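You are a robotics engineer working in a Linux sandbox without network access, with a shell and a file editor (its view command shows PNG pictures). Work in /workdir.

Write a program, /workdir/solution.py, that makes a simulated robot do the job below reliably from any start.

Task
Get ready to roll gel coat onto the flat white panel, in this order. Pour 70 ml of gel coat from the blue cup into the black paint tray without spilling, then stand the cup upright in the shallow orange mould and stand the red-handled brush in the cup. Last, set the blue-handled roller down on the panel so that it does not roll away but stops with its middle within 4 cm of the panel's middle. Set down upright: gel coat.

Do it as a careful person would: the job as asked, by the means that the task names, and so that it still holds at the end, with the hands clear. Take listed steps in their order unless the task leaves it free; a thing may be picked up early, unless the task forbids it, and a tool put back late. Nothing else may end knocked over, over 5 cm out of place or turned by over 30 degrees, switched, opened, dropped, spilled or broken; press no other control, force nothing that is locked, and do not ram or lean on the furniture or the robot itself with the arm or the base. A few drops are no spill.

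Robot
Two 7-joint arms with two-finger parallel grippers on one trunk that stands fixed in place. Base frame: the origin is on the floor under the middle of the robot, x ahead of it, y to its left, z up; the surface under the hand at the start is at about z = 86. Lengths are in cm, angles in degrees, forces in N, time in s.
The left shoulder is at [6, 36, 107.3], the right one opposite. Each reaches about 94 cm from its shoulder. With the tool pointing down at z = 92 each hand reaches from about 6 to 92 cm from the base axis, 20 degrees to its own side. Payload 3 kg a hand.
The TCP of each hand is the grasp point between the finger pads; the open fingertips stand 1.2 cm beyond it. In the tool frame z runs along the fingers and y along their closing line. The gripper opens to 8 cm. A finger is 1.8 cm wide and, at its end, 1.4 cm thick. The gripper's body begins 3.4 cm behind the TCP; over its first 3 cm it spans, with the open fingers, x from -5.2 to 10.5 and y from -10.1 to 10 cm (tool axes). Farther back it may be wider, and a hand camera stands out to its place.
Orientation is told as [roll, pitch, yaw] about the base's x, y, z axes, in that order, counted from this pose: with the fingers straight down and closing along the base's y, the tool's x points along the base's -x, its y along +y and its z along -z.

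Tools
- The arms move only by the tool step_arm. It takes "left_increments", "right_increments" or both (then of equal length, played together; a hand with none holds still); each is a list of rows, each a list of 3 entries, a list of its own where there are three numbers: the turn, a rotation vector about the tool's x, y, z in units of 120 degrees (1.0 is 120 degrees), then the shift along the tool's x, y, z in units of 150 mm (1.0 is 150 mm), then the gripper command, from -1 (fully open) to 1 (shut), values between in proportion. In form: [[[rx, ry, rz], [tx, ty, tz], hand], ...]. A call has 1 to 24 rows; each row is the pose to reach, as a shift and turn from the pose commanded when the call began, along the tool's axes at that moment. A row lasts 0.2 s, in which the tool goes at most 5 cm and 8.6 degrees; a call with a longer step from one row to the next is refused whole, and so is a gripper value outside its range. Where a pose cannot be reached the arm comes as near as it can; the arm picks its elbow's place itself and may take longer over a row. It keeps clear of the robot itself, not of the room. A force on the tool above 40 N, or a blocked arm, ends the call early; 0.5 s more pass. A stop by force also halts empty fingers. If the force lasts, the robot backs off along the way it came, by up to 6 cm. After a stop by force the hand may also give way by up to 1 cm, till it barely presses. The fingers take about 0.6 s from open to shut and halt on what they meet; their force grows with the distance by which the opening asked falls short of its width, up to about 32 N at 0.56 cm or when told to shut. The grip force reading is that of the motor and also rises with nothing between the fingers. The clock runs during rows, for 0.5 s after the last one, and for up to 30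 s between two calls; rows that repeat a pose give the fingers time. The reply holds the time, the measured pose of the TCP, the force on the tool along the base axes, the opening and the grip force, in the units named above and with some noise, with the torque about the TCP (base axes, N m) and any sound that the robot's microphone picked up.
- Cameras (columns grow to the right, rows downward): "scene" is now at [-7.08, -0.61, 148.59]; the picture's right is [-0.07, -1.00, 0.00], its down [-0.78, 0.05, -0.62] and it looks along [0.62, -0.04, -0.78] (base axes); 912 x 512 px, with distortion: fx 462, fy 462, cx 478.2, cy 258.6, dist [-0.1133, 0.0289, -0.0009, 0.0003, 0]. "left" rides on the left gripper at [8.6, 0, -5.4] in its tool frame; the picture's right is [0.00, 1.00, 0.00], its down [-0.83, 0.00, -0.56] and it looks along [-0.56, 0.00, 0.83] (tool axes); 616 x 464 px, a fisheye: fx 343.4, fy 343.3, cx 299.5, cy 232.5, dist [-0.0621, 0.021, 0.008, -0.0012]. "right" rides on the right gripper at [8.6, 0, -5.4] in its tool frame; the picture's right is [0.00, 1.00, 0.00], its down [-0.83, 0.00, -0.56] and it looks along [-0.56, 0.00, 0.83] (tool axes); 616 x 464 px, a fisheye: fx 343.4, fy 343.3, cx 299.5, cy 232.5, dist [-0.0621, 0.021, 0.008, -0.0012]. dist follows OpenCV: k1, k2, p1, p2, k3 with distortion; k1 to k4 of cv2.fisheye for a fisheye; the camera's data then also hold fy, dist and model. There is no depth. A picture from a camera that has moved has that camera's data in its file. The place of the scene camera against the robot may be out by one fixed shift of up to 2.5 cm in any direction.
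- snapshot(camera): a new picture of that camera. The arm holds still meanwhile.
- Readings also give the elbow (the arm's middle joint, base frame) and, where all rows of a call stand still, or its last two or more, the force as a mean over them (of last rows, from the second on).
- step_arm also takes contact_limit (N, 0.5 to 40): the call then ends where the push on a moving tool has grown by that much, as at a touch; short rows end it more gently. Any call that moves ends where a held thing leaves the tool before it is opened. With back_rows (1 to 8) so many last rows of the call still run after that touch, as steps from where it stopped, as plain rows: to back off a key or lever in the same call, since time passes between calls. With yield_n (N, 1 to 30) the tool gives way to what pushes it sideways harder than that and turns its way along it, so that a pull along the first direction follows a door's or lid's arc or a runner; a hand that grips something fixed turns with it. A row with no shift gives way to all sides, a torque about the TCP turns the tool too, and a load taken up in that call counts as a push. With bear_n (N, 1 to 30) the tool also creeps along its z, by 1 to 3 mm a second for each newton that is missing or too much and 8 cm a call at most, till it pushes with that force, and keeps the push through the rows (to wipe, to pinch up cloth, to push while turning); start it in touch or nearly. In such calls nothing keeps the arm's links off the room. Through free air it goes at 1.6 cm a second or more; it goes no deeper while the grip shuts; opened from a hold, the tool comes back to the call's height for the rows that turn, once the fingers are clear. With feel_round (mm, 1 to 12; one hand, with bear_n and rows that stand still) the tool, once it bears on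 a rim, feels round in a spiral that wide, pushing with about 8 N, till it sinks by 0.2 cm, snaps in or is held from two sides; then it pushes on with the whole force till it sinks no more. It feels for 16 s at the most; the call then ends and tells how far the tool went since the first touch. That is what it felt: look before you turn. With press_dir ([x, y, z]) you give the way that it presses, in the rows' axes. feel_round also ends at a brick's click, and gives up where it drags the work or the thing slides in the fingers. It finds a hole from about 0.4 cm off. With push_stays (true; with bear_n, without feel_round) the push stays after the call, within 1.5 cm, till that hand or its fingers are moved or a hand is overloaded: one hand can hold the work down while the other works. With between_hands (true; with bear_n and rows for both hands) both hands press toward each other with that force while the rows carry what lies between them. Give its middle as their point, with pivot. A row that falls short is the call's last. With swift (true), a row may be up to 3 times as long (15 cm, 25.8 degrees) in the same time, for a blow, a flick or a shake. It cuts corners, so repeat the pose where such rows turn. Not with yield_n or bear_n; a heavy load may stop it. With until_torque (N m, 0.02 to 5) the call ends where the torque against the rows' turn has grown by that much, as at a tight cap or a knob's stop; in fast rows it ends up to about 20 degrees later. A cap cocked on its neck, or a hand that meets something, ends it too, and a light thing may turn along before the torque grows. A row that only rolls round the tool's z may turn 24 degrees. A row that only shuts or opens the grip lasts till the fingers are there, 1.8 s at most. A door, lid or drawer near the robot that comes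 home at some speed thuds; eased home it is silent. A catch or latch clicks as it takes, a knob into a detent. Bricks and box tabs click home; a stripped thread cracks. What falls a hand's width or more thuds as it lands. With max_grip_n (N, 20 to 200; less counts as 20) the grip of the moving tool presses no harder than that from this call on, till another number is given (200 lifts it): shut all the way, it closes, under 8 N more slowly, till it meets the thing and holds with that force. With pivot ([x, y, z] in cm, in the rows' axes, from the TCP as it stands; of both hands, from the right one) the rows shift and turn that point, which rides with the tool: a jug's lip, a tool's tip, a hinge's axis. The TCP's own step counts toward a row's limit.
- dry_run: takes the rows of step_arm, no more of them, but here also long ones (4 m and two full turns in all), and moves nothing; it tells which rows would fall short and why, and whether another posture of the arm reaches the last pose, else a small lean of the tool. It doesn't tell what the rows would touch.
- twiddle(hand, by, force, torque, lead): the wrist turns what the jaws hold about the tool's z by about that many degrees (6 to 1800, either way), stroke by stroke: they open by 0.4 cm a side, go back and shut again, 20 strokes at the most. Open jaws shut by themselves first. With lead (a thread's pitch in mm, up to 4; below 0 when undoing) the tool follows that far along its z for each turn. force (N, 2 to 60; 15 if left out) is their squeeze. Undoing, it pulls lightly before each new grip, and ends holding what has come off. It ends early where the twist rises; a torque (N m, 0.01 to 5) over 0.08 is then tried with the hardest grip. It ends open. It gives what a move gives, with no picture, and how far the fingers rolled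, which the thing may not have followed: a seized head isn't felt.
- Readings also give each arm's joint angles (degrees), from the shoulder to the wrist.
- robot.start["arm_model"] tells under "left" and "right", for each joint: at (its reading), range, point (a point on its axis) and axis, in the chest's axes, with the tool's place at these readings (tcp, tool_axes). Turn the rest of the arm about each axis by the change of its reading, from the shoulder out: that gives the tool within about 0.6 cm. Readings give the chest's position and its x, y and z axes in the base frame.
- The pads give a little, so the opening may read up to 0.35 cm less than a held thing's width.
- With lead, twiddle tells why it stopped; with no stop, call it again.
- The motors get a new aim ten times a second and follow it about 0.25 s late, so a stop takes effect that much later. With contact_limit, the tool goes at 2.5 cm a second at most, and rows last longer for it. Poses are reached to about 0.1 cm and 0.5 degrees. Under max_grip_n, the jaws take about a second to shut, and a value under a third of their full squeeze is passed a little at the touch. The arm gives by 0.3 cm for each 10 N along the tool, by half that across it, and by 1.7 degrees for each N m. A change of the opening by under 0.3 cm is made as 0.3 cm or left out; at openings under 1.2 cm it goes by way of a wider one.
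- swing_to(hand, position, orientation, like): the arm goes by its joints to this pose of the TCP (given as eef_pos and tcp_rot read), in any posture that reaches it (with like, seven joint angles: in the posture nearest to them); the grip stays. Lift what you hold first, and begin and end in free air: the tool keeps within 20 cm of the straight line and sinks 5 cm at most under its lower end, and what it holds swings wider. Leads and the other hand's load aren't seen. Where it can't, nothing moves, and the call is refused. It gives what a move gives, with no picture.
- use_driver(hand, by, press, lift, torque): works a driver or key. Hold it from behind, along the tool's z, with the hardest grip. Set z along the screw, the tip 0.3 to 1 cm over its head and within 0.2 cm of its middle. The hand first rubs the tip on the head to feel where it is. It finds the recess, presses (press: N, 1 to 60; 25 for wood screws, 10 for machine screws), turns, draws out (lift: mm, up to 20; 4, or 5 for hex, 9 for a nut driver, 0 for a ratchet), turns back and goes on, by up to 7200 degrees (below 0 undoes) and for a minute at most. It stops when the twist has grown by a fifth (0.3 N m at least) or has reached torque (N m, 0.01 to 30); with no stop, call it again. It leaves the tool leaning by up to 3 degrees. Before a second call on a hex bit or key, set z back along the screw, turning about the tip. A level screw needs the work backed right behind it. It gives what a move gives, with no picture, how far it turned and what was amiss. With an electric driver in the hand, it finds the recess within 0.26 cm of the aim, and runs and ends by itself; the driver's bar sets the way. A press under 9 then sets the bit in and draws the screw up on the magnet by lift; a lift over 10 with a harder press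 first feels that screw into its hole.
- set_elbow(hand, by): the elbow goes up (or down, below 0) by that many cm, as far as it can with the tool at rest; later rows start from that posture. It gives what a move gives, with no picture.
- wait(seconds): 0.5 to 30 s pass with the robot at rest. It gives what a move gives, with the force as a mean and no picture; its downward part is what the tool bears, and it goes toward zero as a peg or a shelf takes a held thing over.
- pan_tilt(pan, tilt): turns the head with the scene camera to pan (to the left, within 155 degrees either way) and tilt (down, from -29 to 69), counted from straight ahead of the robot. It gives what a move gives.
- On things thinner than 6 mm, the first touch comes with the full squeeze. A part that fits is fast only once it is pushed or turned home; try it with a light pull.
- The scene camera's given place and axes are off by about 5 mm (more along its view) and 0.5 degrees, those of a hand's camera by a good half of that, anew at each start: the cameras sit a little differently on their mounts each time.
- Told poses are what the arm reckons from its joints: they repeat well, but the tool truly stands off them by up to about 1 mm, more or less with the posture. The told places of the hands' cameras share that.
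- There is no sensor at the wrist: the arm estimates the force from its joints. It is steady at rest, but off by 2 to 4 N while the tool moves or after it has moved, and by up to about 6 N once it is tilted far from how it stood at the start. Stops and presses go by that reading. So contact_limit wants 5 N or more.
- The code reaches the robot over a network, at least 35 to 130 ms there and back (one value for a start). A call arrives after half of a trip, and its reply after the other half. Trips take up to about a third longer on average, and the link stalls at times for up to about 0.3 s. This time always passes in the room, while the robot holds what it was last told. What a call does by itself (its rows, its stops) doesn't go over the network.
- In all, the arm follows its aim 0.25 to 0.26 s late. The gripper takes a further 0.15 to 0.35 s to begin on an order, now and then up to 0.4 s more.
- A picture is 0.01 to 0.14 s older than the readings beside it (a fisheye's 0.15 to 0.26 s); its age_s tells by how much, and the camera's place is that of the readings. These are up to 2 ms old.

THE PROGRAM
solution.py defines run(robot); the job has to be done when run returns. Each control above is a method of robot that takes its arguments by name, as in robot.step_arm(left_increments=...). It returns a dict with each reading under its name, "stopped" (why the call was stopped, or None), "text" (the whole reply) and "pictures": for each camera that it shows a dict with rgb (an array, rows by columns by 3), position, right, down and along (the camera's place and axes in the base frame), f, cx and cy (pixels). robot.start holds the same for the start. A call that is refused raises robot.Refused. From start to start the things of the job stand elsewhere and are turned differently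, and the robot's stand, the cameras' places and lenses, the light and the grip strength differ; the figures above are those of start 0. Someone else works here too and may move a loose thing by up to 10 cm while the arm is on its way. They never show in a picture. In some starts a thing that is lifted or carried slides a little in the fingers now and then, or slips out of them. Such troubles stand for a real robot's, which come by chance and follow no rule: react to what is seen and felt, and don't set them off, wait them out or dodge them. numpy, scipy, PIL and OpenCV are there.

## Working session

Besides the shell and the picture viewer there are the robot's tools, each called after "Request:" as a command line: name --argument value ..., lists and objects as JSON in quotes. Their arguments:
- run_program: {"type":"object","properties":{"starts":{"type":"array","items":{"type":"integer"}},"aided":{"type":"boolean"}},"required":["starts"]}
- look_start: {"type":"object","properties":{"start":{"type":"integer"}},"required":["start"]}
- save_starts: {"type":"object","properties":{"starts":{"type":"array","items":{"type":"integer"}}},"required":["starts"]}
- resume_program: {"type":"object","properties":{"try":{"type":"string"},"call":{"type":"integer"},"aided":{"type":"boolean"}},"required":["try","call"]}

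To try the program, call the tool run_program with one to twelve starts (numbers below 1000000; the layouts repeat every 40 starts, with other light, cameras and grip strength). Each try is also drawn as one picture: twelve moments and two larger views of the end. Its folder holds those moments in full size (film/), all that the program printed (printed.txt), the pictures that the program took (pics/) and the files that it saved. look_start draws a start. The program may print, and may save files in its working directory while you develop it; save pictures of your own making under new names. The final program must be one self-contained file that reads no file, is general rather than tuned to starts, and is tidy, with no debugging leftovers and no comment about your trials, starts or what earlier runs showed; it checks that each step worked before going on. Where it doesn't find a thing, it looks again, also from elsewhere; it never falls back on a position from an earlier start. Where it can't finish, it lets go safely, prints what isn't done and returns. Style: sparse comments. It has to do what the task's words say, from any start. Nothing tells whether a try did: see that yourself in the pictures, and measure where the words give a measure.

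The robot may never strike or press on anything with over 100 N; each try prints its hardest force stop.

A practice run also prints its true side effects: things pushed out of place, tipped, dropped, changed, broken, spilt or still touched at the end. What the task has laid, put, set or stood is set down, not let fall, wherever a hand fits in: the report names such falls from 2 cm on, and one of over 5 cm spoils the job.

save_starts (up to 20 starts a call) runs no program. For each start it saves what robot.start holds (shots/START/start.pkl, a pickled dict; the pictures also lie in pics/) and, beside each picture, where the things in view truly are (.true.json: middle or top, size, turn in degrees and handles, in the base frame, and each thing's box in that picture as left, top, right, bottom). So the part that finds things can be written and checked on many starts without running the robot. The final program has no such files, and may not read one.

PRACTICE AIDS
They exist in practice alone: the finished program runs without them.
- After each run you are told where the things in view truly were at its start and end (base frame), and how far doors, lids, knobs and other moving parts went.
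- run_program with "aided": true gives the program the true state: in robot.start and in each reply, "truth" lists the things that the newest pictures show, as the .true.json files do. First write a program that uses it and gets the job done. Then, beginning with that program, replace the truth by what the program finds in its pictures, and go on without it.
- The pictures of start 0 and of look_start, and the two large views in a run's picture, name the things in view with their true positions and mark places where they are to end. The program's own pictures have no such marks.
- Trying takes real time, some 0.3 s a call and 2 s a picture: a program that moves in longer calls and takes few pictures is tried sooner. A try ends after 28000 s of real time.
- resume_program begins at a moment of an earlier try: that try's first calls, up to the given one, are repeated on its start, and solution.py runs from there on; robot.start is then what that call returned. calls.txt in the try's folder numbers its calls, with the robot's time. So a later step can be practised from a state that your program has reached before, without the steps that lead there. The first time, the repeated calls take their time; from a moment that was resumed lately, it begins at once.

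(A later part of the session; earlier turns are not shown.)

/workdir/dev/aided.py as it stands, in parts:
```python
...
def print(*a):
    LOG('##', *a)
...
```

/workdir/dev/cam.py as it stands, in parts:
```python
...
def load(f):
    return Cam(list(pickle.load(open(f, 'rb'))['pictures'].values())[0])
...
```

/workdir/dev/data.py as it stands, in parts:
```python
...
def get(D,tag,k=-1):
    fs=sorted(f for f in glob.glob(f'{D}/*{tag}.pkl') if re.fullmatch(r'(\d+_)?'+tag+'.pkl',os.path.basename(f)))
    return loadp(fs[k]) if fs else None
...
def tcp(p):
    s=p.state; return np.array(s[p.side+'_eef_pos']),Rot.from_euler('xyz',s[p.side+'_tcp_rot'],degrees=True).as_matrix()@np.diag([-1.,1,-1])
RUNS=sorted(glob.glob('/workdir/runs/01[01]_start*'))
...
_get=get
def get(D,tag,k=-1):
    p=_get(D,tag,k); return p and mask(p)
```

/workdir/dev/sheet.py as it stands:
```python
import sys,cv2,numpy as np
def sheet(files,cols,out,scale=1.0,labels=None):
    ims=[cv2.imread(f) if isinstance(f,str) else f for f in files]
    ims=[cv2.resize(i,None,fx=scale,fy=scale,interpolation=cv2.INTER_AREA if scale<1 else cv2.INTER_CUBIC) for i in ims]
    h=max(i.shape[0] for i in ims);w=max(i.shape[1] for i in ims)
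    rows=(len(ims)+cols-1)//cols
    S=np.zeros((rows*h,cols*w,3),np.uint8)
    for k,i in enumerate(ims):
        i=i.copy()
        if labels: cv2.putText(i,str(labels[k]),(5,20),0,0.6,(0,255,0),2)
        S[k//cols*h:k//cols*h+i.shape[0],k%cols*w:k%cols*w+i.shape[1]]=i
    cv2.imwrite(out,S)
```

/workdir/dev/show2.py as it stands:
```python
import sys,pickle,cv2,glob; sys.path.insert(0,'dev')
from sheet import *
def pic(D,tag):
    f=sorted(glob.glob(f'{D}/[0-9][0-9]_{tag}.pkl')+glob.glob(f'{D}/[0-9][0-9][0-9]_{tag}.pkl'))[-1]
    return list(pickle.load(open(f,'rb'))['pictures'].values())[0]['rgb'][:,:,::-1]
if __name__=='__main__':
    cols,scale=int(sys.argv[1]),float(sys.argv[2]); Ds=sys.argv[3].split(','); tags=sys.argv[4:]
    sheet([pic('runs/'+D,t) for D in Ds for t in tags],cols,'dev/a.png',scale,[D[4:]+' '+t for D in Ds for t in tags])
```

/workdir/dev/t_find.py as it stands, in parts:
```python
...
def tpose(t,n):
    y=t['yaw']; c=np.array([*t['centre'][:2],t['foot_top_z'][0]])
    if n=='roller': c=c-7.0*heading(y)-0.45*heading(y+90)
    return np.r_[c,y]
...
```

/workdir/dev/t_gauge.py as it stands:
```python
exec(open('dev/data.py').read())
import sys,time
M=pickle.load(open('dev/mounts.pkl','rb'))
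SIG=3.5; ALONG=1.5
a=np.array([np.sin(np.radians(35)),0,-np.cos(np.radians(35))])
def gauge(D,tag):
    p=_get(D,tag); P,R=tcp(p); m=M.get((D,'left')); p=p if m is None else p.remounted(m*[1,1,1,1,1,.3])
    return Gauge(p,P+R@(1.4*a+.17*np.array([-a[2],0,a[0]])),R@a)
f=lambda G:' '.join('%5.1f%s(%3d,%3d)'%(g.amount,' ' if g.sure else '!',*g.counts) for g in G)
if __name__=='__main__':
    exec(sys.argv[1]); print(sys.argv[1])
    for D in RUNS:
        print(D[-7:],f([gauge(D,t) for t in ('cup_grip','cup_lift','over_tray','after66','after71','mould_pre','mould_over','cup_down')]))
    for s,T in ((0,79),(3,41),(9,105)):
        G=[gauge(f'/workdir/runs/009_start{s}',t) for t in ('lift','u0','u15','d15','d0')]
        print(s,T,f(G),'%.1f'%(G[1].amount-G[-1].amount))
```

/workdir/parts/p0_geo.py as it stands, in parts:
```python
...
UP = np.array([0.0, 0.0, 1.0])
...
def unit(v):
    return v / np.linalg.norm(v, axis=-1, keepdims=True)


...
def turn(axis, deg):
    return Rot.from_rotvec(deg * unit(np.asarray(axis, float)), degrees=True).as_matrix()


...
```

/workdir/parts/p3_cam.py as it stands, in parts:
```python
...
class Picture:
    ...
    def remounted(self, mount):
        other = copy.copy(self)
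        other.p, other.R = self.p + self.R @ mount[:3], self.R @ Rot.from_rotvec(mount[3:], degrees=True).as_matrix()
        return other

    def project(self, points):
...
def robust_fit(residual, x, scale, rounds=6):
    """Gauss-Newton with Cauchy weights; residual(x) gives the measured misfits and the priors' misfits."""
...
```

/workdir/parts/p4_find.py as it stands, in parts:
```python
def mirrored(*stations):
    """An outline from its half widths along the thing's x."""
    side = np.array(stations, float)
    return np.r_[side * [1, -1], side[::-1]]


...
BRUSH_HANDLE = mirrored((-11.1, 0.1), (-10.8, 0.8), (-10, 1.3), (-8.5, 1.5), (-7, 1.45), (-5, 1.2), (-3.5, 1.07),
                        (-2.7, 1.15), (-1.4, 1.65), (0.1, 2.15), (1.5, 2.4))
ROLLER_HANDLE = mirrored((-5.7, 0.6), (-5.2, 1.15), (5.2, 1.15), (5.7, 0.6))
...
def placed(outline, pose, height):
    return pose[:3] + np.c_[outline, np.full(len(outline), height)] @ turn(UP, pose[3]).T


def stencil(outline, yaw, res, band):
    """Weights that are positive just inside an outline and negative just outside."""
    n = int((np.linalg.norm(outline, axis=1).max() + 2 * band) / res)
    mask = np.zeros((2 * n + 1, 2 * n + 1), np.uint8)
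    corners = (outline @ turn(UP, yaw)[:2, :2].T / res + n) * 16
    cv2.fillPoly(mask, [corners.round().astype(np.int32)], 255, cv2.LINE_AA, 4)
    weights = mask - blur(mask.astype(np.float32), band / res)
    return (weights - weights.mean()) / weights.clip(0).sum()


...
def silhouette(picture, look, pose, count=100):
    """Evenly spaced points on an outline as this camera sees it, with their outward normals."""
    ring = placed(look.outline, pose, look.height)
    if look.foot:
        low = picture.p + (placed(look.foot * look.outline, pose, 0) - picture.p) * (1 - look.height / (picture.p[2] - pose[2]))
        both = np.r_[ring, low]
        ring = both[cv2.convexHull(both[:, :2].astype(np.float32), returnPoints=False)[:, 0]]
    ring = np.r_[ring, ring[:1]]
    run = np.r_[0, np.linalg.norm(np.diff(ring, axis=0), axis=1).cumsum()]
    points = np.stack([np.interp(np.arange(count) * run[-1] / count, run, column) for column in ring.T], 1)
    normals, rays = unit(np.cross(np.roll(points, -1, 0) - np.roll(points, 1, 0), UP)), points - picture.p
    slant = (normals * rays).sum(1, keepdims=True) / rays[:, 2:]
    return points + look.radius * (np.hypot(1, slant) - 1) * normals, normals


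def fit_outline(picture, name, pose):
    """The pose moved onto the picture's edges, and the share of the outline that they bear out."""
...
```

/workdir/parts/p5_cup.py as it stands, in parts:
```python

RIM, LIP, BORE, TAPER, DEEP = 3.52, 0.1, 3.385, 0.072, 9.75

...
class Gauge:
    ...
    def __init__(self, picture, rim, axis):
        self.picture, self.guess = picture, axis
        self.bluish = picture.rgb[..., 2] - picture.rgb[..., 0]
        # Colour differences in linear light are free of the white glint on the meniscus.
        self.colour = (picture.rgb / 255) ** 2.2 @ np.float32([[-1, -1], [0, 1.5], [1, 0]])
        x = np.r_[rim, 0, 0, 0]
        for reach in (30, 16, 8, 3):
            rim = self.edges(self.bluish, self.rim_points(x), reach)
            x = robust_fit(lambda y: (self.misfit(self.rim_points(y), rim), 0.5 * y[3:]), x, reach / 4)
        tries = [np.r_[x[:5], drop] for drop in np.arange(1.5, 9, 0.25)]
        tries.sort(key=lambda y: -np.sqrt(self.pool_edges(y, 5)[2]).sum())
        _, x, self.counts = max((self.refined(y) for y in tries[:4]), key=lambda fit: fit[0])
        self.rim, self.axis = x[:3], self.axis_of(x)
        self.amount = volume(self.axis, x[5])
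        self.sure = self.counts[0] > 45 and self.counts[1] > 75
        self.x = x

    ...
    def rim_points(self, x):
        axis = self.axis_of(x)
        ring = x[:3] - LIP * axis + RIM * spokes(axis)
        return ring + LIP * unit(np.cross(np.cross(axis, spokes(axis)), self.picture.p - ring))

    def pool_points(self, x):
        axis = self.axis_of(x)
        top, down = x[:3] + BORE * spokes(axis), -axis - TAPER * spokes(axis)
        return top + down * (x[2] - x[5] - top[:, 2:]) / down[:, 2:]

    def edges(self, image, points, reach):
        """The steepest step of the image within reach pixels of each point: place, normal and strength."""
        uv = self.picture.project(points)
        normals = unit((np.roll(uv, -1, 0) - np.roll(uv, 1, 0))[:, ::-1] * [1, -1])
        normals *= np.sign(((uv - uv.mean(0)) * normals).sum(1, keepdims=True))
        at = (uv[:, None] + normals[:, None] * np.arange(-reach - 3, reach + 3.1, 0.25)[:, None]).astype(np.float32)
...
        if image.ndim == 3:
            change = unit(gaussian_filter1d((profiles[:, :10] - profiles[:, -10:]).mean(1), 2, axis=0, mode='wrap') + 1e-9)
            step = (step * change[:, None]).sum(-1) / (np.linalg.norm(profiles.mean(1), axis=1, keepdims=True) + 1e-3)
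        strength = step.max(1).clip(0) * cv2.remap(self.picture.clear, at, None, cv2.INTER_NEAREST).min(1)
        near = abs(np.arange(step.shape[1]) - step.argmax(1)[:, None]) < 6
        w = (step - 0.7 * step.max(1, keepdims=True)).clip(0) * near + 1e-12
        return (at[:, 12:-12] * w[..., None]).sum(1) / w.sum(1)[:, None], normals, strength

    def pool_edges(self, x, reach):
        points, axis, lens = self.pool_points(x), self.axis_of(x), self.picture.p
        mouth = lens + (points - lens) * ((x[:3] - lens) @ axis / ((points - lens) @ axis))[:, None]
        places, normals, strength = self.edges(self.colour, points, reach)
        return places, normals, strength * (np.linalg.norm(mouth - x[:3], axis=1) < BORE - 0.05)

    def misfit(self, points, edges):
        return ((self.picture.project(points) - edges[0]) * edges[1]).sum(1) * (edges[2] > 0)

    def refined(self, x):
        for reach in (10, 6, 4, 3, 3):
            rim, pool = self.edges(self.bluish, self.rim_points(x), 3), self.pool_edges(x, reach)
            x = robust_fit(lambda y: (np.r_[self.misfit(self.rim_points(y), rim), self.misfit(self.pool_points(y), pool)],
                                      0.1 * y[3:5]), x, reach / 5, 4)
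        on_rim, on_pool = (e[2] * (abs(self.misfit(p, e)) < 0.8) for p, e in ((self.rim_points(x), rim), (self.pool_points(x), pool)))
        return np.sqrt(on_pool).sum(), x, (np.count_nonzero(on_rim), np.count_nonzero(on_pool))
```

```bash
cd /workdir; python dev/show2.py 4 0.62 010_start2,011_start0,011_start4 brush_grip brush_lift brush_over brush_down; grep -h "## brush" runs/011_start{0,4}/log.txt runs/010_start2/printed.txt | cut -c1-200
```

```text
## brush plan 8.822369569315608 left (30, np.float64(75.0), array([0. , 3.6, 2. ]), array([ 0. , 66.7,  6.6]))
## brush width 2.27 [ 1.9 -0.2 -0.4]
## brush lifted True None 2.27 [([33.9, 32.5, 92.8], 0, -91.0)]
## brush over [([59.2, 35.4, 91.6], 0, 167.0), ([59.0, 34.8, 110.8], 97, -112.0)]
## brush down [-0.03  0.04 -0.41] stopped in row 19 (left hand): the force on the tool changed by as much as was asked; the commanded pose now lies on the row's line, as far along as the tool got
## brush plan 3.955577187852666 right (25, np.float64(225.0), array([ 0. , 59.4,  3.3]), array([ 0. , 57.1,  5.8]))
## brush width 2.26 [-1.7 -1.5  1.9]
## brush lifted True None 2.26 [([30.7, 12.7, 92.8], 1, -47.0)]
## brush over [([61.4, 25.6, 91.6], 0, -99.0), ([61.2, 26.1, 110.9], 93, 86.0)]
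## brush down [-0.05 -0.01 -0.99] None
```

View /workdir/dev/a.png

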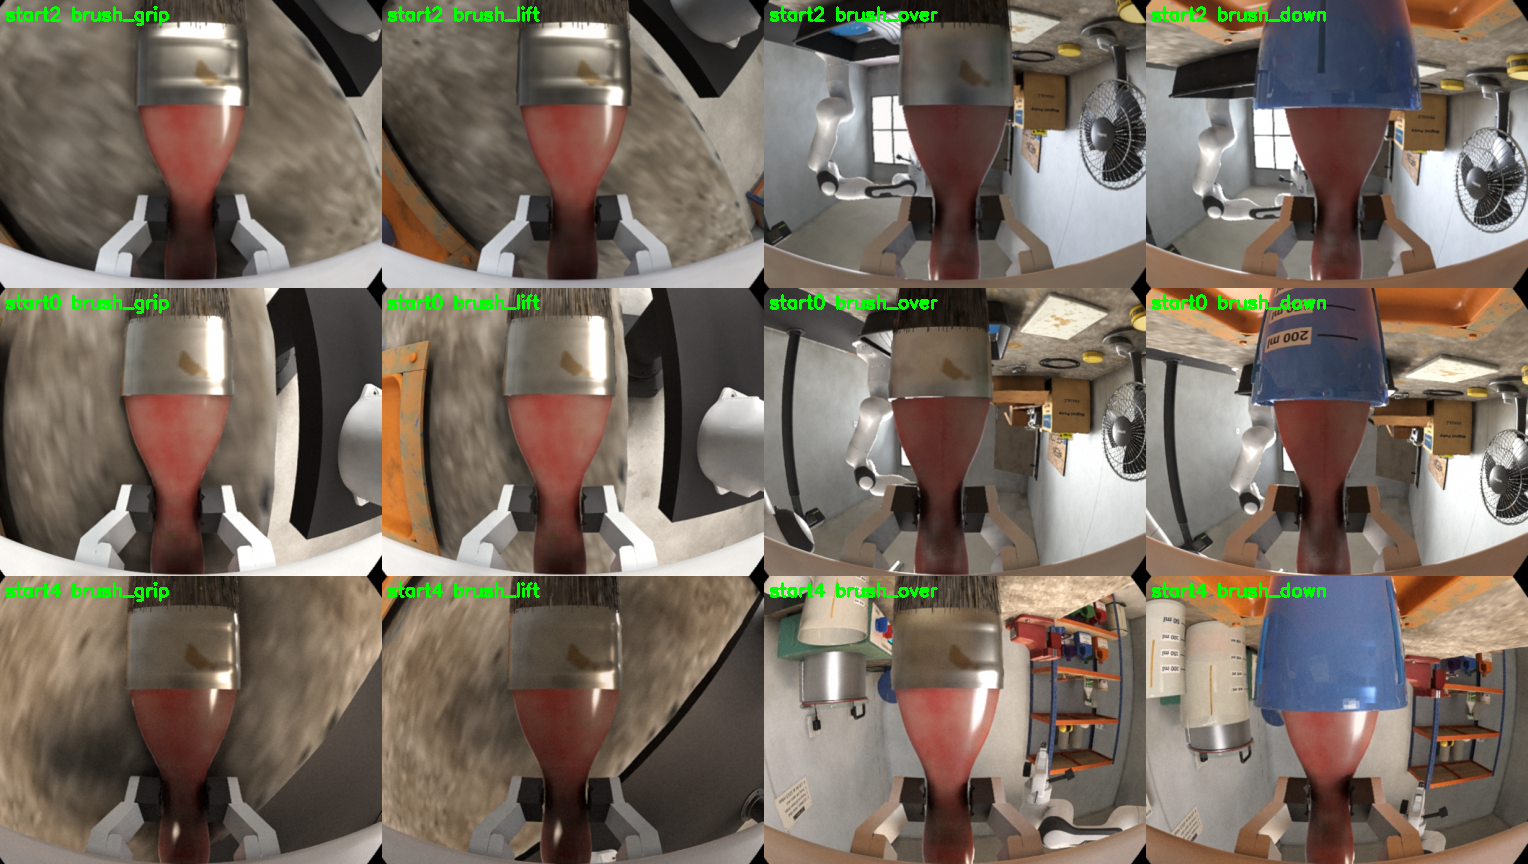

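```bash
cd /workdir; python - <<'E'
s=open('/workdir/parts/p5_cup.py').read()
old=s[s.index("    def edges(self, image, points, reach):"):s.index("    def pool_edges")]
s=s.replace(old,'')
old=s[s.index("    def misfit(self, points, edges):"):s.index("    def refined")]
s=s.replace(old,'')
s=s.replace("self.edges(self.bluish, self.rim_points(x), reach)","Edges(picture, self.bluish, self.rim_points(x), reach)")
s=s.replace("self.misfit(self.rim_points(y), rim)","rim.misfit(self.rim_points(y))").replace("self.misfit(self.pool_points(y), pool)","pool.misfit(self.pool_points(y))")
s=s.replace("self.pool_edges(y, 5)[2]","self.pool_edges(y, 5).strength")
s=s.replace("""        places, normals, strength = self.edges(self.colour, points, reach)
        return places, normals, strength * (np.linalg.norm(mouth - x[:3], axis=1) < BORE - 0.05)
""","""        return Edges(self.picture, self.colour, points, reach, np.linalg.norm(mouth - x[:3], axis=1) < BORE - 0.05)
""").replace("self.edges(self.bluish, self.rim_points(x), 3)","Edges(self.picture, self.bluish, self.rim_points(x), 3)")
s=s.replace("        on_rim, on_pool = (e[2] * (abs(self.misfit(p, e)) < 0.8) for p, e in ((self.rim_points(x), rim), (self.pool_points(x), pool)))\n",
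"        on_rim, on_pool = rim.support(self.rim_points(x)), pool.support(self.pool_points(x))\n")
s=s.replace("RIM, LIP, BORE,",'''class Edges:
    """The steepest step of an image within reach pixels of each point of a ring."""

    def __init__(self, picture, image, ring, reach, wanted=True):
        self.picture, uv = picture, picture.project(ring)
        self.normals = unit((np.roll(uv, -1, 0) - np.roll(uv, 1, 0))[:, ::-1] * [1, -1])
        self.normals *= np.sign(((uv - uv.mean(0)) * self.normals).sum())
        at = (uv[:, None] + self.normals[:, None] * np.arange(-reach - 3, reach + 3.1, 0.25)[:, None]).astype(np.float32)
        profiles = gaussian_filter1d(cv2.remap(image, at, None, cv2.INTER_LINEAR), 2.5, axis=0, mode='wrap')
        step = -gaussian_filter1d(profiles, 4.5, axis=1, order=1)[:, 12:-12]
        if image.ndim == 3:
            change = unit(gaussian_filter1d((profiles[:, :10] - profiles[:, -10:]).mean(1), 2, axis=0, mode='wrap') + 1e-9)
            step = (step * change[:, None]).sum(-1) / (np.linalg.norm(profiles.mean(1), axis=1, keepdims=True) + 1e-3)
        self.strength = step.max(1).clip(0) * wanted * cv2.remap(picture.clear, at, None, cv2.INTER_NEAREST).min(1)
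        near = abs(np.arange(step.shape[1]) - step.argmax(1)[:, None]) < 6
        w = (step - 0.7 * step.max(1, keepdims=True)).clip(0) * near + 1e-12
        self.places = (at[:, 12:-12] * w[..., None]).sum(1) / w.sum(1)[:, None]

    def misfit(self, ring):
        return ((self.picture.project(ring) - self.places) * self.normals).sum(1) * (self.strength > 0)

    def support(self, ring, within=0.8):
        return self.strength * (abs(self.misfit(ring)) < within)


RIM, LIP, BORE,''',1)
s+='''

def held_brush(picture, middle, axes):
    """The middle and axes of the brush in the hand from a guess of them, or None."""
    shoulder = spaced(np.c_[BRUSH_HANDLE[BRUSH_HANDLE[:, 0] > -4], np.full(10, ZH)], 160)
    ferrule = spaced(np.c_[mirrored((F0, FW), (F1, FW)), np.full(4, ZF)], 160)
    neck = np.array([-3.8, 0, 0])

    def pose(x):
        R = axes @ Rot.from_euler('YZ', x[3:], degrees=True).as_matrix()
        return middle + axes @ (neck + x[:3]) - R @ neck, R

    def ring(points, x):
        return pose(x)[0] + points @ pose(x)[1].T

    x, flanks = np.zeros(5), shoulder[:, 0] > -2.7
    for reach in (40, 20, 10, 6, 4, 3):
        found = [(shoulder, Edges(picture, picture.maps['red'] if reach > 8 else picture.rgb, ring(shoulder, x), reach, flanks))]
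        if reach < 8:
            found.append((ferrule, Edges(picture, picture.rgb, ring(ferrule, x), reach)))
        x = robust_fit(lambda y: (np.concatenate([e.misfit(ring(points, y)) for points, e in found]), y * [1, 3, 4, 0.1, 0.5]),
                       x, reach / 4, 4)
    LOG('held', x.round(2), [np.count_nonzero(e.support(ring(points, x), 2)) for points, e in found], flanks.sum())
    return pose(x) if np.count_nonzero(found[0][1].support(ring(shoulder, x), 2)) > 0.5 * flanks.sum() else None
'''
open('/workdir/parts/p5_cup.py','w').write(s)
s=open('/workdir/parts/p4_find.py').read()
s=s.replace('''    ring = np.r_[ring, ring[:1]]
    run = np.r_[0, np.linalg.norm(np.diff(ring, axis=0), axis=1).cumsum()]
    points = np.stack([np.interp(np.arange(count) * run[-1] / count, run, column) for column in ring.T], 1)
''','''    points = spaced(ring, count)
''').replace('''def stencil(''','''def spaced(ring, count):
    ring = np.r_[ring, ring[:1]]
    run = np.r_[0, np.linalg.norm(np.diff(ring, axis=0), axis=1).cumsum()]
    return np.stack([np.interp(np.arange(count) * run[-1] / count, run, column) for column in ring.T], 1)


def stencil(''')
open('/workdir/parts/p4_find.py','w').write(s)
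E
cat > dev/t_held.py <<'E'
exec(open('dev/data.py').read())
import sys; sys.path.insert(0,'dev'); from sheet import sheet
M=pickle.load(open('dev/mounts.pkl','rb'))
ZH,ZF,F0,F1,FW=0.5,0.65,1.5,5.4,2.5
exec(sys.argv[1] if len(sys.argv)>1 else '')
def LOG(*a): global last; last=a
ims=[]
for D in RUNS:
    g=get(D,'brush_grip'); P,R=tcp(g); t=g.truth['brush']
    if g.state[g.side+'_gripper_width']<2: continue
    mid,ax=R.T@(np.array([*t['centre'][:2],86.85])-P),R.T@turn(UP,t['yaw'])
    for tag in ('brush_grip','brush_lift','brush_over'):
        p=_get(D,tag); p=p.remounted(M[D,p.side]*[1,1,1,1,1,.3]); P,R=tcp(p); t=p.truth.get('brush')
        r=held_brush(p,P+R@mid,R@ax)
        if r is None: print(D[-7:],tag,None,last); continue
        m,A=r; print(D[-7:],tag,*last[1:],'err',((m-t['centre'])@A).round(2) if t else '', 'tilt %.1f'%np.degrees(np.arccos(A[2,2])),t and t['tilt'])
        if tag!='brush_lift':
            im=p.rgb[:,:,::-1].astype(np.uint8).copy()
            for pts in (np.c_[BRUSH_HANDLE,np.full(len(BRUSH_HANDLE),ZH)],np.c_[mirrored((F0, FW), (F1, FW)), np.full(4, ZF)]):
                for u in p.project(m+spaced(pts,100)@A.T): cv2.circle(im,tuple(u.round().astype(int)),0,(0,255,0),-1)
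            ims.append(im[:380,170:430])
sheet(ims[:8],4,'dev/a.png',1.5)
E
python dev/t_held.py
```

```text
_start2 brush_grip [ 0.09 -0.01 -0.86 -3.14 -0.4 ] [np.int64(111), np.int64(154)] 125 err [ 0.05 -0.03 -0.61] tilt 3.1 0
_start2 brush_lift [ 0.1  -0.01 -0.8  -4.31 -0.01] [np.int64(106), np.int64(117)] 125 err [-0.03 -0.06 -0.51] tilt 4.2 0
_start2 brush_over [ 0.02 -0.03 -0.68 -1.53 -0.18] [np.int64(98), np.int64(130)] 125 err [ 0.01 -0.01 -0.53] tilt 88.7 90
_start0 brush_grip [ 0.04 -0.03 -1.09 -8.49  0.11] [np.int64(125), np.int64(105)] 125 err [-0.08 -0.02 -0.47] tilt 8.5 0
_start0 brush_lift [-0.04 -0.07 -0.83 -4.64 -0.27] [np.int64(112), np.int64(150)] 125 err [-0.18 -0.04 -0.48] tilt 4.5 0
_start0 brush_over [-0.12 -0.06 -1.29 -1.4   0.29] [np.int64(112), np.int64(126)] 125 err [-0.07 -0.03 -0.59] tilt 88.9 97
start14 brush_grip [-0.02 -0.1  -0.72 -2.38 -0.11] [np.int64(96), np.int64(154)] 125 err [-0.04 -0.11 -0.52] tilt 2.4 0
start14 brush_lift [ 0.02 -0.11 -0.79 -3.34 -0.19] [np.int64(103), np.int64(148)] 125 err [-0.09 -0.08 -0.59] tilt 3.2 0
start14 brush_over [ 0.07 -0.06 -0.99 -4.4  -0.01] [np.int64(116), np.int64(140)] 125 err [-0.   -0.03 -0.62] tilt 85.5 90
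_start4 brush_grip [-0.15 -0.16 -0.74 -0.48 -0.01] [np.int64(100), np.int64(160)] 125 err [-0.16 -0.16 -0.66] tilt 0.5 1
_start4 brush_lift [-0.13 -0.15 -1.19 -4.09  0.29] [np.int64(112), np.int64(154)] 125 err [-0.1  -0.13 -0.88] tilt 4.0 1
_start4 brush_over [-0.09 -0.12 -1.09 -2.49  0.21] [np.int64(114), np.int64(111)] 125 err [-0.   -0.03 -0.6 ] tilt 87.7 93
_start6 brush_grip [ 0.02 -0.03 -0.73 -2.87 -0.24] [np.int64(94), np.int64(160)] 125 err [-0.01 -0.05 -0.49] tilt 2.9 0
_start6 brush_lift [ 0.04  0.02 -0.91 -5.27 -0.49] [np.int64(109), np.int64(142)] 125 err [-0.08 -0.06 -0.59] tilt 5.2 0
_start6 brush_over [ 0.03 -0.07 -0.88 -4.4  -0.1 ] [np.int64(116), np.int64(124)] 125 err [-0.05 -0.14 -0.43] tilt 85.6 90
```

View /workdir/dev/a.png

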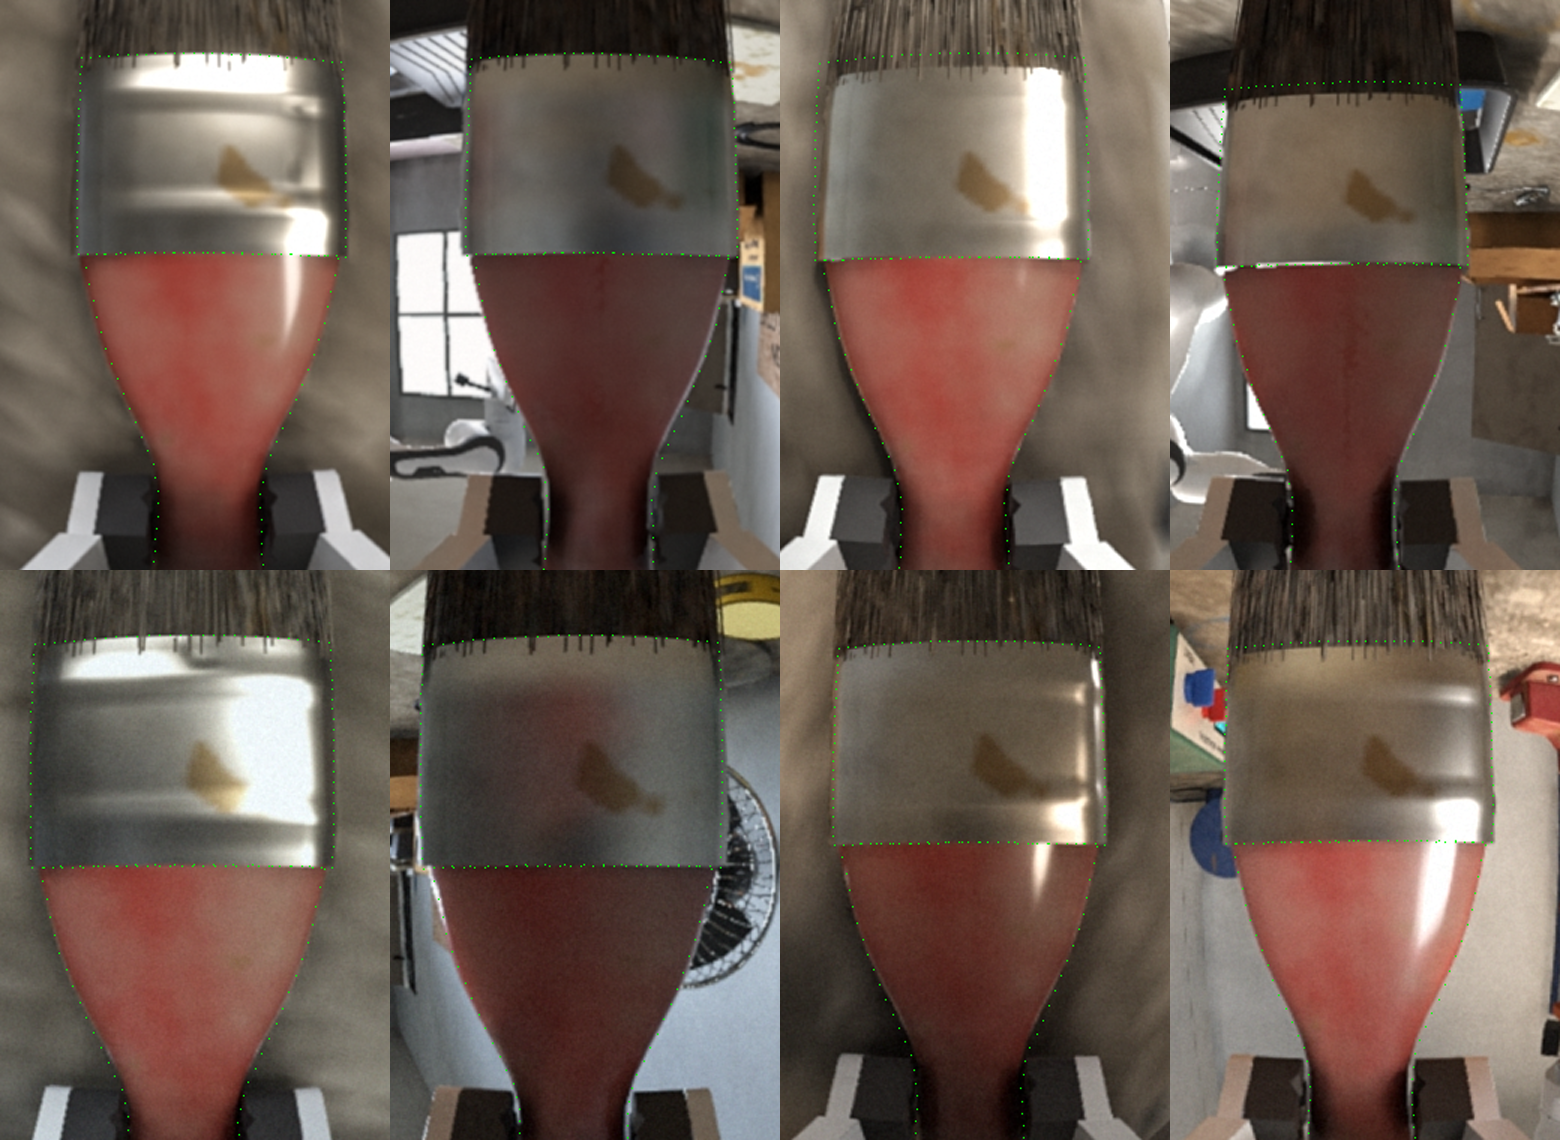

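```bash
cd /workdir; cat > dev/t_bm.py <<'E'
exec(open('dev/data.py').read())
import sys; sys.path.insert(0,'dev'); from sheet import sheet
M=pickle.load(open('dev/mounts.pkl','rb'))
ims=[]
for D in RUNS:
    p=_get(D,'brush_grip'); t=p.truth['brush']
    if p.state[p.side+'_gripper_width']<2: continue
    p=p.remounted(M[D,p.side]*[1,1,1,1,1,.3]); P,R=tcp(p)
    c=np.array([*t['centre'][:2],86.85+0.15]); A=turn(UP,t['yaw']); c=c+A[:,1]*((P-c)@A[:,1])
    print(((p.p-c)@A).round(2))
    x,y=np.meshgrid(np.arange(9,-5,-.02),np.arange(-3.2,3.2,.02),indexing='ij')
    im=cv2.remap(p.rgb,p.project(c+x[...,None]*A[:,0]+y[...,None]*A[:,1]).astype(np.float32),None,cv2.INTER_CUBIC)
    im=np.clip(im[:,:,::-1]*1.2,0,255).astype(np.uint8).copy()
    for X in np.arange(-4,9): 
        for Y in np.arange(-3,3.1,.5): cv2.circle(im,(int((Y+3.2)/.02),int((9-X)/.02)),2 if X==0 else 1,(0,255,0),-1)
    ims.append(im)
sheet(ims,5,'dev/a.png',1)
E
python dev/t_bm.py
```

```text
[1.3  0.27 9.3 ]
[ 0.36 -0.45  9.31]
[ 1.98 -0.26  8.25]
[ 1.42 -0.28  9.06]
[ 2.43 -0.23  8.21]
```

View /workdir/dev/a.png

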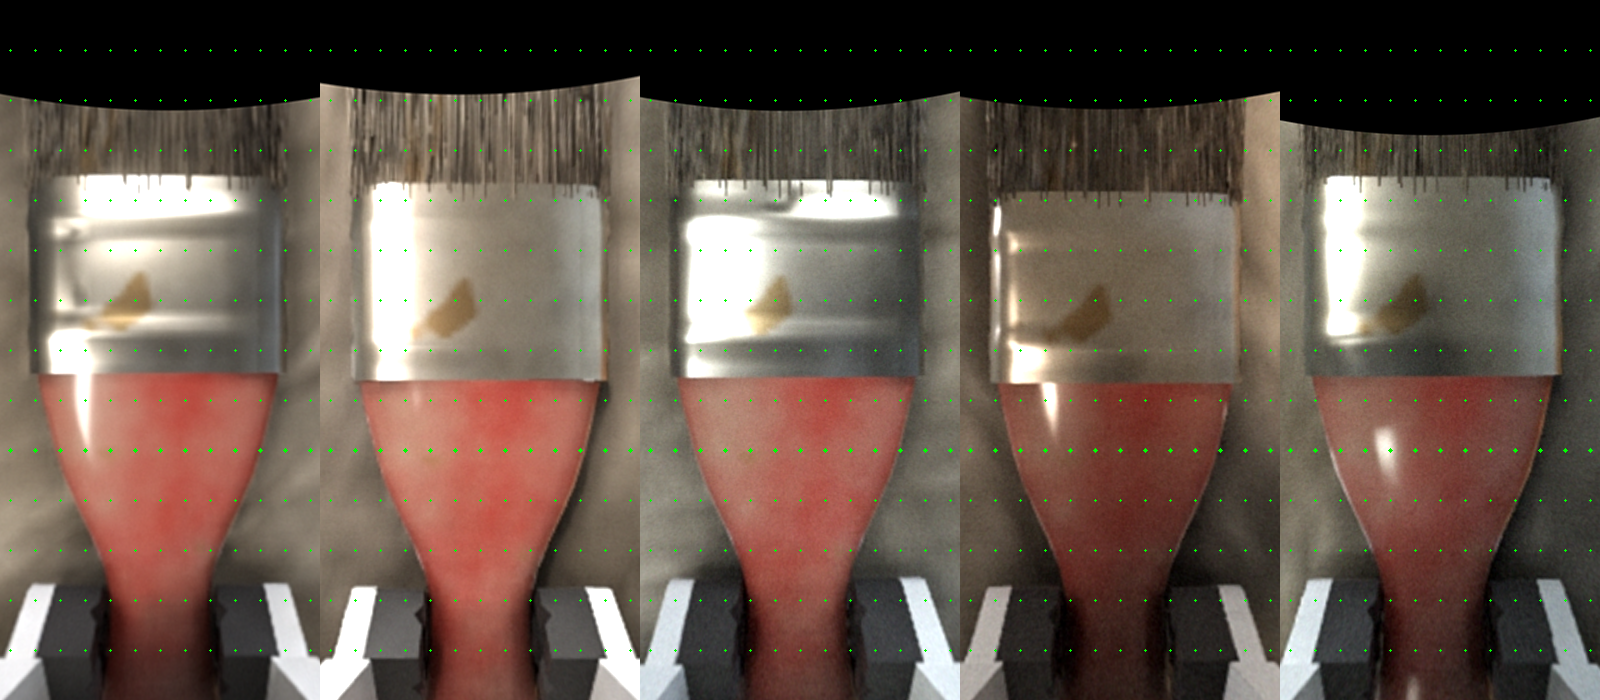

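```bash
cd /workdir; python - <<'E'
s=open('/workdir/parts/p4_find.py').read()
s=s.replace("(-2.7, 1.15), (-1.4, 1.65), (0.1, 2.15), (1.5, 2.4))","(-2.8, 1.12), (-2, 1.3), (-1, 1.72), (0, 2.08), (0.8, 2.27), (1.47, 2.37))")
open('/workdir/parts/p4_find.py','w').write(s)
s=open('/workdir/parts/p5_cup.py').read()
old=s[s.index("    shoulder = spaced(np.c_"):s.index("    neck = np.array")]
new='''    shoulder = spaced(placed(BRUSH_HANDLE[BRUSH_HANDLE[:, 0] > -4], np.zeros(4), 0.15), 160)
    ferrule = spaced(placed(mirrored((1.47, 2.55), (F1, 2.55)), np.zeros(4), 0.15), 160)
'''
s=s.replace(old,new).replace("y * [1, 3, 4, 0.1, 0.5]","y * [1, 3, PZ, 0.1, 0.5]")
s=s.replace("    neck = np.array","    ferrule[abs(ferrule[:, 1]) < 2.5] += [0, 0, ZF]\n    neck = np.array")
open('/workdir/parts/p5_cup.py','w').write(s)
s=open('/workdir/dev/t_held.py').read()
s=s.replace("ZH,ZF,F0,F1,FW=0.5,0.65,1.5,5.4,2.5","ZH,ZF,F0,F1,FW,PZ=0.15,0.55,1.5,5.15,2.55,4").replace("*last[1:]","last[1],np.array(last[2])")
open('/workdir/dev/t_held.py','w').write(s)
E
python dev/t_held.py; python dev/t_held.py "PZ=25;F1=5.1"
```

```text
_start2 brush_grip [ 0.08  0.02 -0.13 -1.38 -0.3 ] [118 132] err [0.08 0.   0.01] tilt 1.4 0
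_start2 brush_lift [ 0.08  0.01 -0.11 -1.61 -0.11] [115 157] err [-0.01 -0.05  0.  ] tilt 1.5 0
_start2 brush_over [ 0.03 -0.02 -0.11 -0.85 -0.09] [119 138] err [0.04 0.01 0.  ] tilt 89.4 90
_start0 brush_grip [-0.1  -0.02 -0.13 -1.02 -0.46] [119 113] err [-0.1  -0.05 -0.01] tilt 1.0 0
_start0 brush_lift [-0.1  -0.05 -0.12 -0.77 -0.62] [116 124] err [-0.19 -0.05 -0.04] tilt 0.7 0
_start0 brush_over [-0.17 -0.03 -0.42  4.55 -0.03] [ 98 141] err [-0.1  -0.02 -0.13] tilt 94.9 97
start14 brush_grip [ 0.03 -0.11 -0.1  -0.69  0.07] [115 153] err [ 0.03 -0.11 -0.01] tilt 0.7 0
start14 brush_lift [ 0.05 -0.12 -0.11 -1.17 -0.01] [112 158] err [-0.02 -0.09 -0.06] tilt 1.1 0
start14 brush_over [ 0.09 -0.07 -0.15 -1.47  0.04] [ 96 127] err [ 0.08 -0.04  0.02] tilt 88.4 90
_start4 brush_grip [-0.12 -0.16 -0.2   0.28  0.01] [117 149] err [-0.12 -0.16 -0.17] tilt 0.3 1
_start4 brush_lift [-0.13 -0.15 -0.48 -1.5   0.39] [120 146] err [-0.05 -0.13 -0.35] tilt 1.4 1
_start4 brush_over [-0.1  -0.13 -0.36  0.87  0.3 ] [119 157] err [ 0.02 -0.03 -0.09] tilt 91.1 93
_start6 brush_grip [ 0.09 -0.    0.05 -0.15 -0.23] [ 74 127] err [ 0.09 -0.02  0.11] tilt 0.1 0
_start6 brush_lift [ 0.09  0.02 -0.09 -1.86 -0.49] [ 75 160] err [ 0.04 -0.06  0.01] tilt 1.8 0
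_start6 brush_over [ 0.08 -0.08 -0.16 -2.3   0.01] [103 136] err [ 0.04 -0.14  0.15] tilt 87.7 90
_start2 brush_grip [ 0.09  0.02 -0.11 -1.75 -0.17] [118 133] err [0.09 0.01 0.05] tilt 1.8 0
_start2 brush_lift [ 0.09  0.01 -0.09 -1.9  -0.08] [113 158] err [-0.   -0.05  0.04] tilt 1.8 0
_start2 brush_over [ 0.04 -0.02 -0.1  -1.29 -0.02] [118 143] err [0.05 0.01 0.04] tilt 88.9 90
_start0 brush_grip [-0.1  -0.04 -0.09 -1.36 -0.24] [118 112] err [-0.1  -0.05  0.05] tilt 1.4 0
_start0 brush_lift [-0.1  -0.06 -0.09 -1.16 -0.41] [114 127] err [-0.19 -0.04  0.01] tilt 1.1 0
_start0 brush_over [-0.15 -0.09 -0.13  6.23  0.26] [ 74 134] err [-0.11 -0.06  0.05] tilt 96.5 97
start14 brush_grip [ 0.04 -0.12 -0.1  -1.03  0.07] [102 153] err [ 0.04 -0.11  0.02] tilt 1.0 0
start14 brush_lift [ 0.07 -0.12 -0.1  -1.4  -0.03] [ 93 160] err [ 0.   -0.09 -0.03] tilt 1.3 0
start14 brush_over [ 0.1  -0.09 -0.09 -1.58  0.02] [ 68 129] err [ 0.09 -0.06  0.09] tilt 88.3 90
_start4 brush_grip [-0.12 -0.16 -0.14  0.53 -0.02] [115 143] err [-0.12 -0.16 -0.12] tilt 0.5 1
_start4 brush_lift [-0.14 -0.13 -0.21  0.06  0.33] [ 75 139] err [-0.04 -0.11 -0.18] tilt 0.2 1
_start4 brush_over [-0.09 -0.1  -0.18  1.73  0.14] [ 97 158] err [ 0.02 -0.01  0.04] tilt 91.9 93
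_start6 brush_grip [ 0.11 -0.01  0.01 -1.08 -0.04] [ 74 132] err [ 0.11 -0.01  0.13] tilt 1.1 0
_start6 brush_lift [ 0.11  0.01 -0.06 -2.06 -0.38] [ 73 160] err [ 0.06 -0.06  0.04] tilt 2.0 0
_start6 brush_over [ 0.11 -0.07 -0.09 -1.96 -0.1 ] [ 73 148] err [ 0.08 -0.14  0.19] tilt 88.0 90
```

```bash
cd /workdir; python - <<'E'
s=open('/workdir/parts/p5_cup.py').read()
s=s.replace("mirrored((1.47, 2.55), (F1, 2.55)), np.zeros(4), 0.15)","mirrored((1.47, 2.57), (5.17, 2.57)), np.zeros(4), 0.1)").replace("-4], np.zeros(4), 0.15)","-4], np.zeros(4), 0.05)").replace("[0, 0, ZF]","[0, 0, 0.6]").replace("3, PZ, 0.1","3, 15, 0.1")
open('/workdir/parts/p5_cup.py','w').write(s)
E
python dev/t_held.py | cut -c1-120
cat > dev/t_tilt.py <<'E'
exec(open('dev/t_gauge.py').read().split("if __name__")[0])
def rel(D,tag):
    p=_get(D,tag); P,R=tcp(p); g=gauge(D,tag); A=R.T@g.axis
    return '%5.1f %4.1f %5.1f%s'%(np.degrees(np.arcsin(np.cross(A,a)[1])),np.degrees(A[1]),g.amount,' ' if g.sure else '!')
for s in (0,3,9): print(s,' | '.join(rel(f'/workdir/runs/009_start{s}',t) for t in ('lift','u0','u30','u40','u48','d48','d40','d0')))
for D in RUNS: print(D[-7:],' | '.join(rel(D,t) for t in ('cup_lift','over_tray','pour66','after66','pour71','after71','mould_pre')))
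E
python dev/t_tilt.py; python - <<'E'
exec(open('/workdir/dev/t_find.py').read().split("if __name__")[0].replace("dev/data","/workdir/dev/data"))
M=pickle.load(open('/workdir/dev/mounts.pkl','rb'))
for D in RUNS:
    p=get(D,'cup_at').remounted(M[D,'left']); T=tpose(p.truth['cup'],'cup'); s,f=fit_outline(p,'cup',T+[.3,.3,0,0]); print('%.2f'%s,(f-T)[:2],end=' | ')
E
```

```text
_start2 brush_grip [ 0.07  0.02  0.   -0.27 -0.33] [118 130] err [0.07 0.   0.07] tilt 0.3 0
_start2 brush_lift [ 0.07  0.01  0.02 -0.55 -0.16] [114 158] err [-0.02 -0.05  0.06] tilt 0.5 0
_start2 brush_over [ 0.02 -0.02  0.01  0.15 -0.07] [121 139] err [0.03 0.01 0.05] tilt 90.3 90
_start0 brush_grip [-0.12 -0.02 -0.    0.03 -0.44] [ 79 148] err [-0.12 -0.05  0.04] tilt 0.0 0
_start0 brush_lift [-0.12 -0.06 -0.01  0.09 -0.48] [ 74 124] err [-0.22 -0.05  0.01] tilt 0.2 0
_start0 brush_over [-0.17 -0.01 -0.22  6.16 -0.35] [ 86 130] err [-0.11 -0.02 -0.03] tilt 96.5 97
start14 brush_grip [ 0.01 -0.11  0.06  0.68  0.04] [115 154] err [ 0.01 -0.11  0.06] tilt 0.7 0
start14 brush_lift [ 0.04 -0.12  0.06  0.29 -0.05] [108 159] err [-0.04 -0.08  0.01] tilt 0.4 0
start14 brush_over [ 0.07 -0.08  0.   -0.11  0.1 ] [ 99 130] err [ 0.06 -0.04  0.08] tilt 89.8 90
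_start4 brush_grip [-0.13 -0.16 -0.07  1.45  0.06] [117 152] err [-0.13 -0.16 -0.12] tilt 1.4 1
_start4 brush_lift [-0.15 -0.15 -0.26  0.5   0.39] [116 150] err [-0.05 -0.13 -0.26] tilt 0.6 1
_start4 brush_over [-0.1  -0.13 -0.18  2.27  0.37] [117 156] err [ 0.01 -0.03 -0.  ] tilt 92.5 93
_start6 brush_grip [ 0.07 -0.01  0.17  0.99 -0.27] [ 74 140] err [ 0.07 -0.03  0.16] tilt 1.0 0
_start6 brush_lift [ 0.07  0.02  0.05 -0.68 -0.48] [ 69 159] err [ 0.03 -0.06  0.06] tilt 0.6 0
_start6 brush_over [ 0.05 -0.09 -0.01 -1.02  0.1 ] [104 108] err [ 0.01 -0.15  0.22] tilt 89.0 90
0  -0.1 -0.4 134.2  |   0.1 -0.0 133.3  |   0.4  1.0 130.8  |   0.2  0.1 134.4  |   2.0 -0.1 131.9  |   2.0 -0.2  51.6  |   0.3  0.7  49.3  |  -0.9  0.2  53.9!
3  -0.6 -0.3 134.7  |  -0.4  0.1 133.1  |  -0.3  0.3 132.5  |  -1.1  0.2 134.3! |  -0.5 -0.1 134.7  |  -0.1  0.1  92.0  |  -0.9  0.6  90.0  |  -1.0  0.0  92.3 
9  -0.3  0.4 134.6  |  -0.3  0.4 133.1  |  -0.1  0.1 132.1  |  -0.4 -0.1 133.9  |  -0.3 -0.2 134.6  |   0.4  0.0  24.8  |   0.9 -0.2  29.3  |  -0.9 -0.3  27.9 
_start2  -0.2  0.3 132.9  |  -0.0  0.1 133.9  |  -2.8  0.4  96.3! |  -0.8  0.2  91.8  |  -4.0  1.4  67.2! |  -1.3  0.3  69.1  |  -1.2  0.3  69.4 
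_start0  -0.5  0.8 133.7  |  -0.2  0.7 134.4  |  -3.0 -0.4  96.2  |  -1.0  1.0  89.7  |  -4.0 -0.2  74.5! |  -2.3  1.8  65.0  |  -0.9  1.9  65.6 
_start1  -0.3  0.6 134.1  |  -0.1  0.5 134.8  |  -2.2 -0.4  99.9  |  -1.7  0.2  93.7  |  -3.9 -1.6  77.6! |  -0.9  0.1  68.6  |  -0.7  0.1  69.0 
start14  -0.2 -0.1 134.9  |  -0.2 -0.3 135.0  |  -1.1  6.0  76.0  |  -0.6 -0.1  92.9  |  -3.5  0.0  72.5! |  -0.9  0.1  66.5  |  -0.5 -0.1  67.1 
start18   0.3  0.5 135.2  |   0.2  1.5 135.1  |  -0.1  1.9  90.9! |  -0.3  1.4  93.8  |  -2.5  4.4  63.4! |  -0.6  1.5  70.0  |  -0.4  1.7  69.5 
_start4  -0.3  1.1 134.3  |  -0.1  2.3 133.9  |  -0.8  1.7  92.3! |  -1.7  2.5  92.9  |  -3.7  1.7  74.4! |  -1.3  2.0  70.4  |  -0.9  2.2  71.2 
_start6  -0.2  0.4 134.7  |  -0.1  0.4 133.7  |  -1.0  0.4  89.5  |  -2.0  0.4  89.5  |  -1.5  0.1  66.7  |  -2.0  0.4  67.6  |  -0.7  0.4  68.0 
0.62 [-0.09  0.06] | 0.57 [-0.06 -0.13] | 0.47 [-0.09  0.24] | 0.45 [0.03 0.06] | 0.48 [-0.05  0.24] | 0.53 [-0.14  0.11] | 0.63 [ 0.01 -0.  ] | 
```

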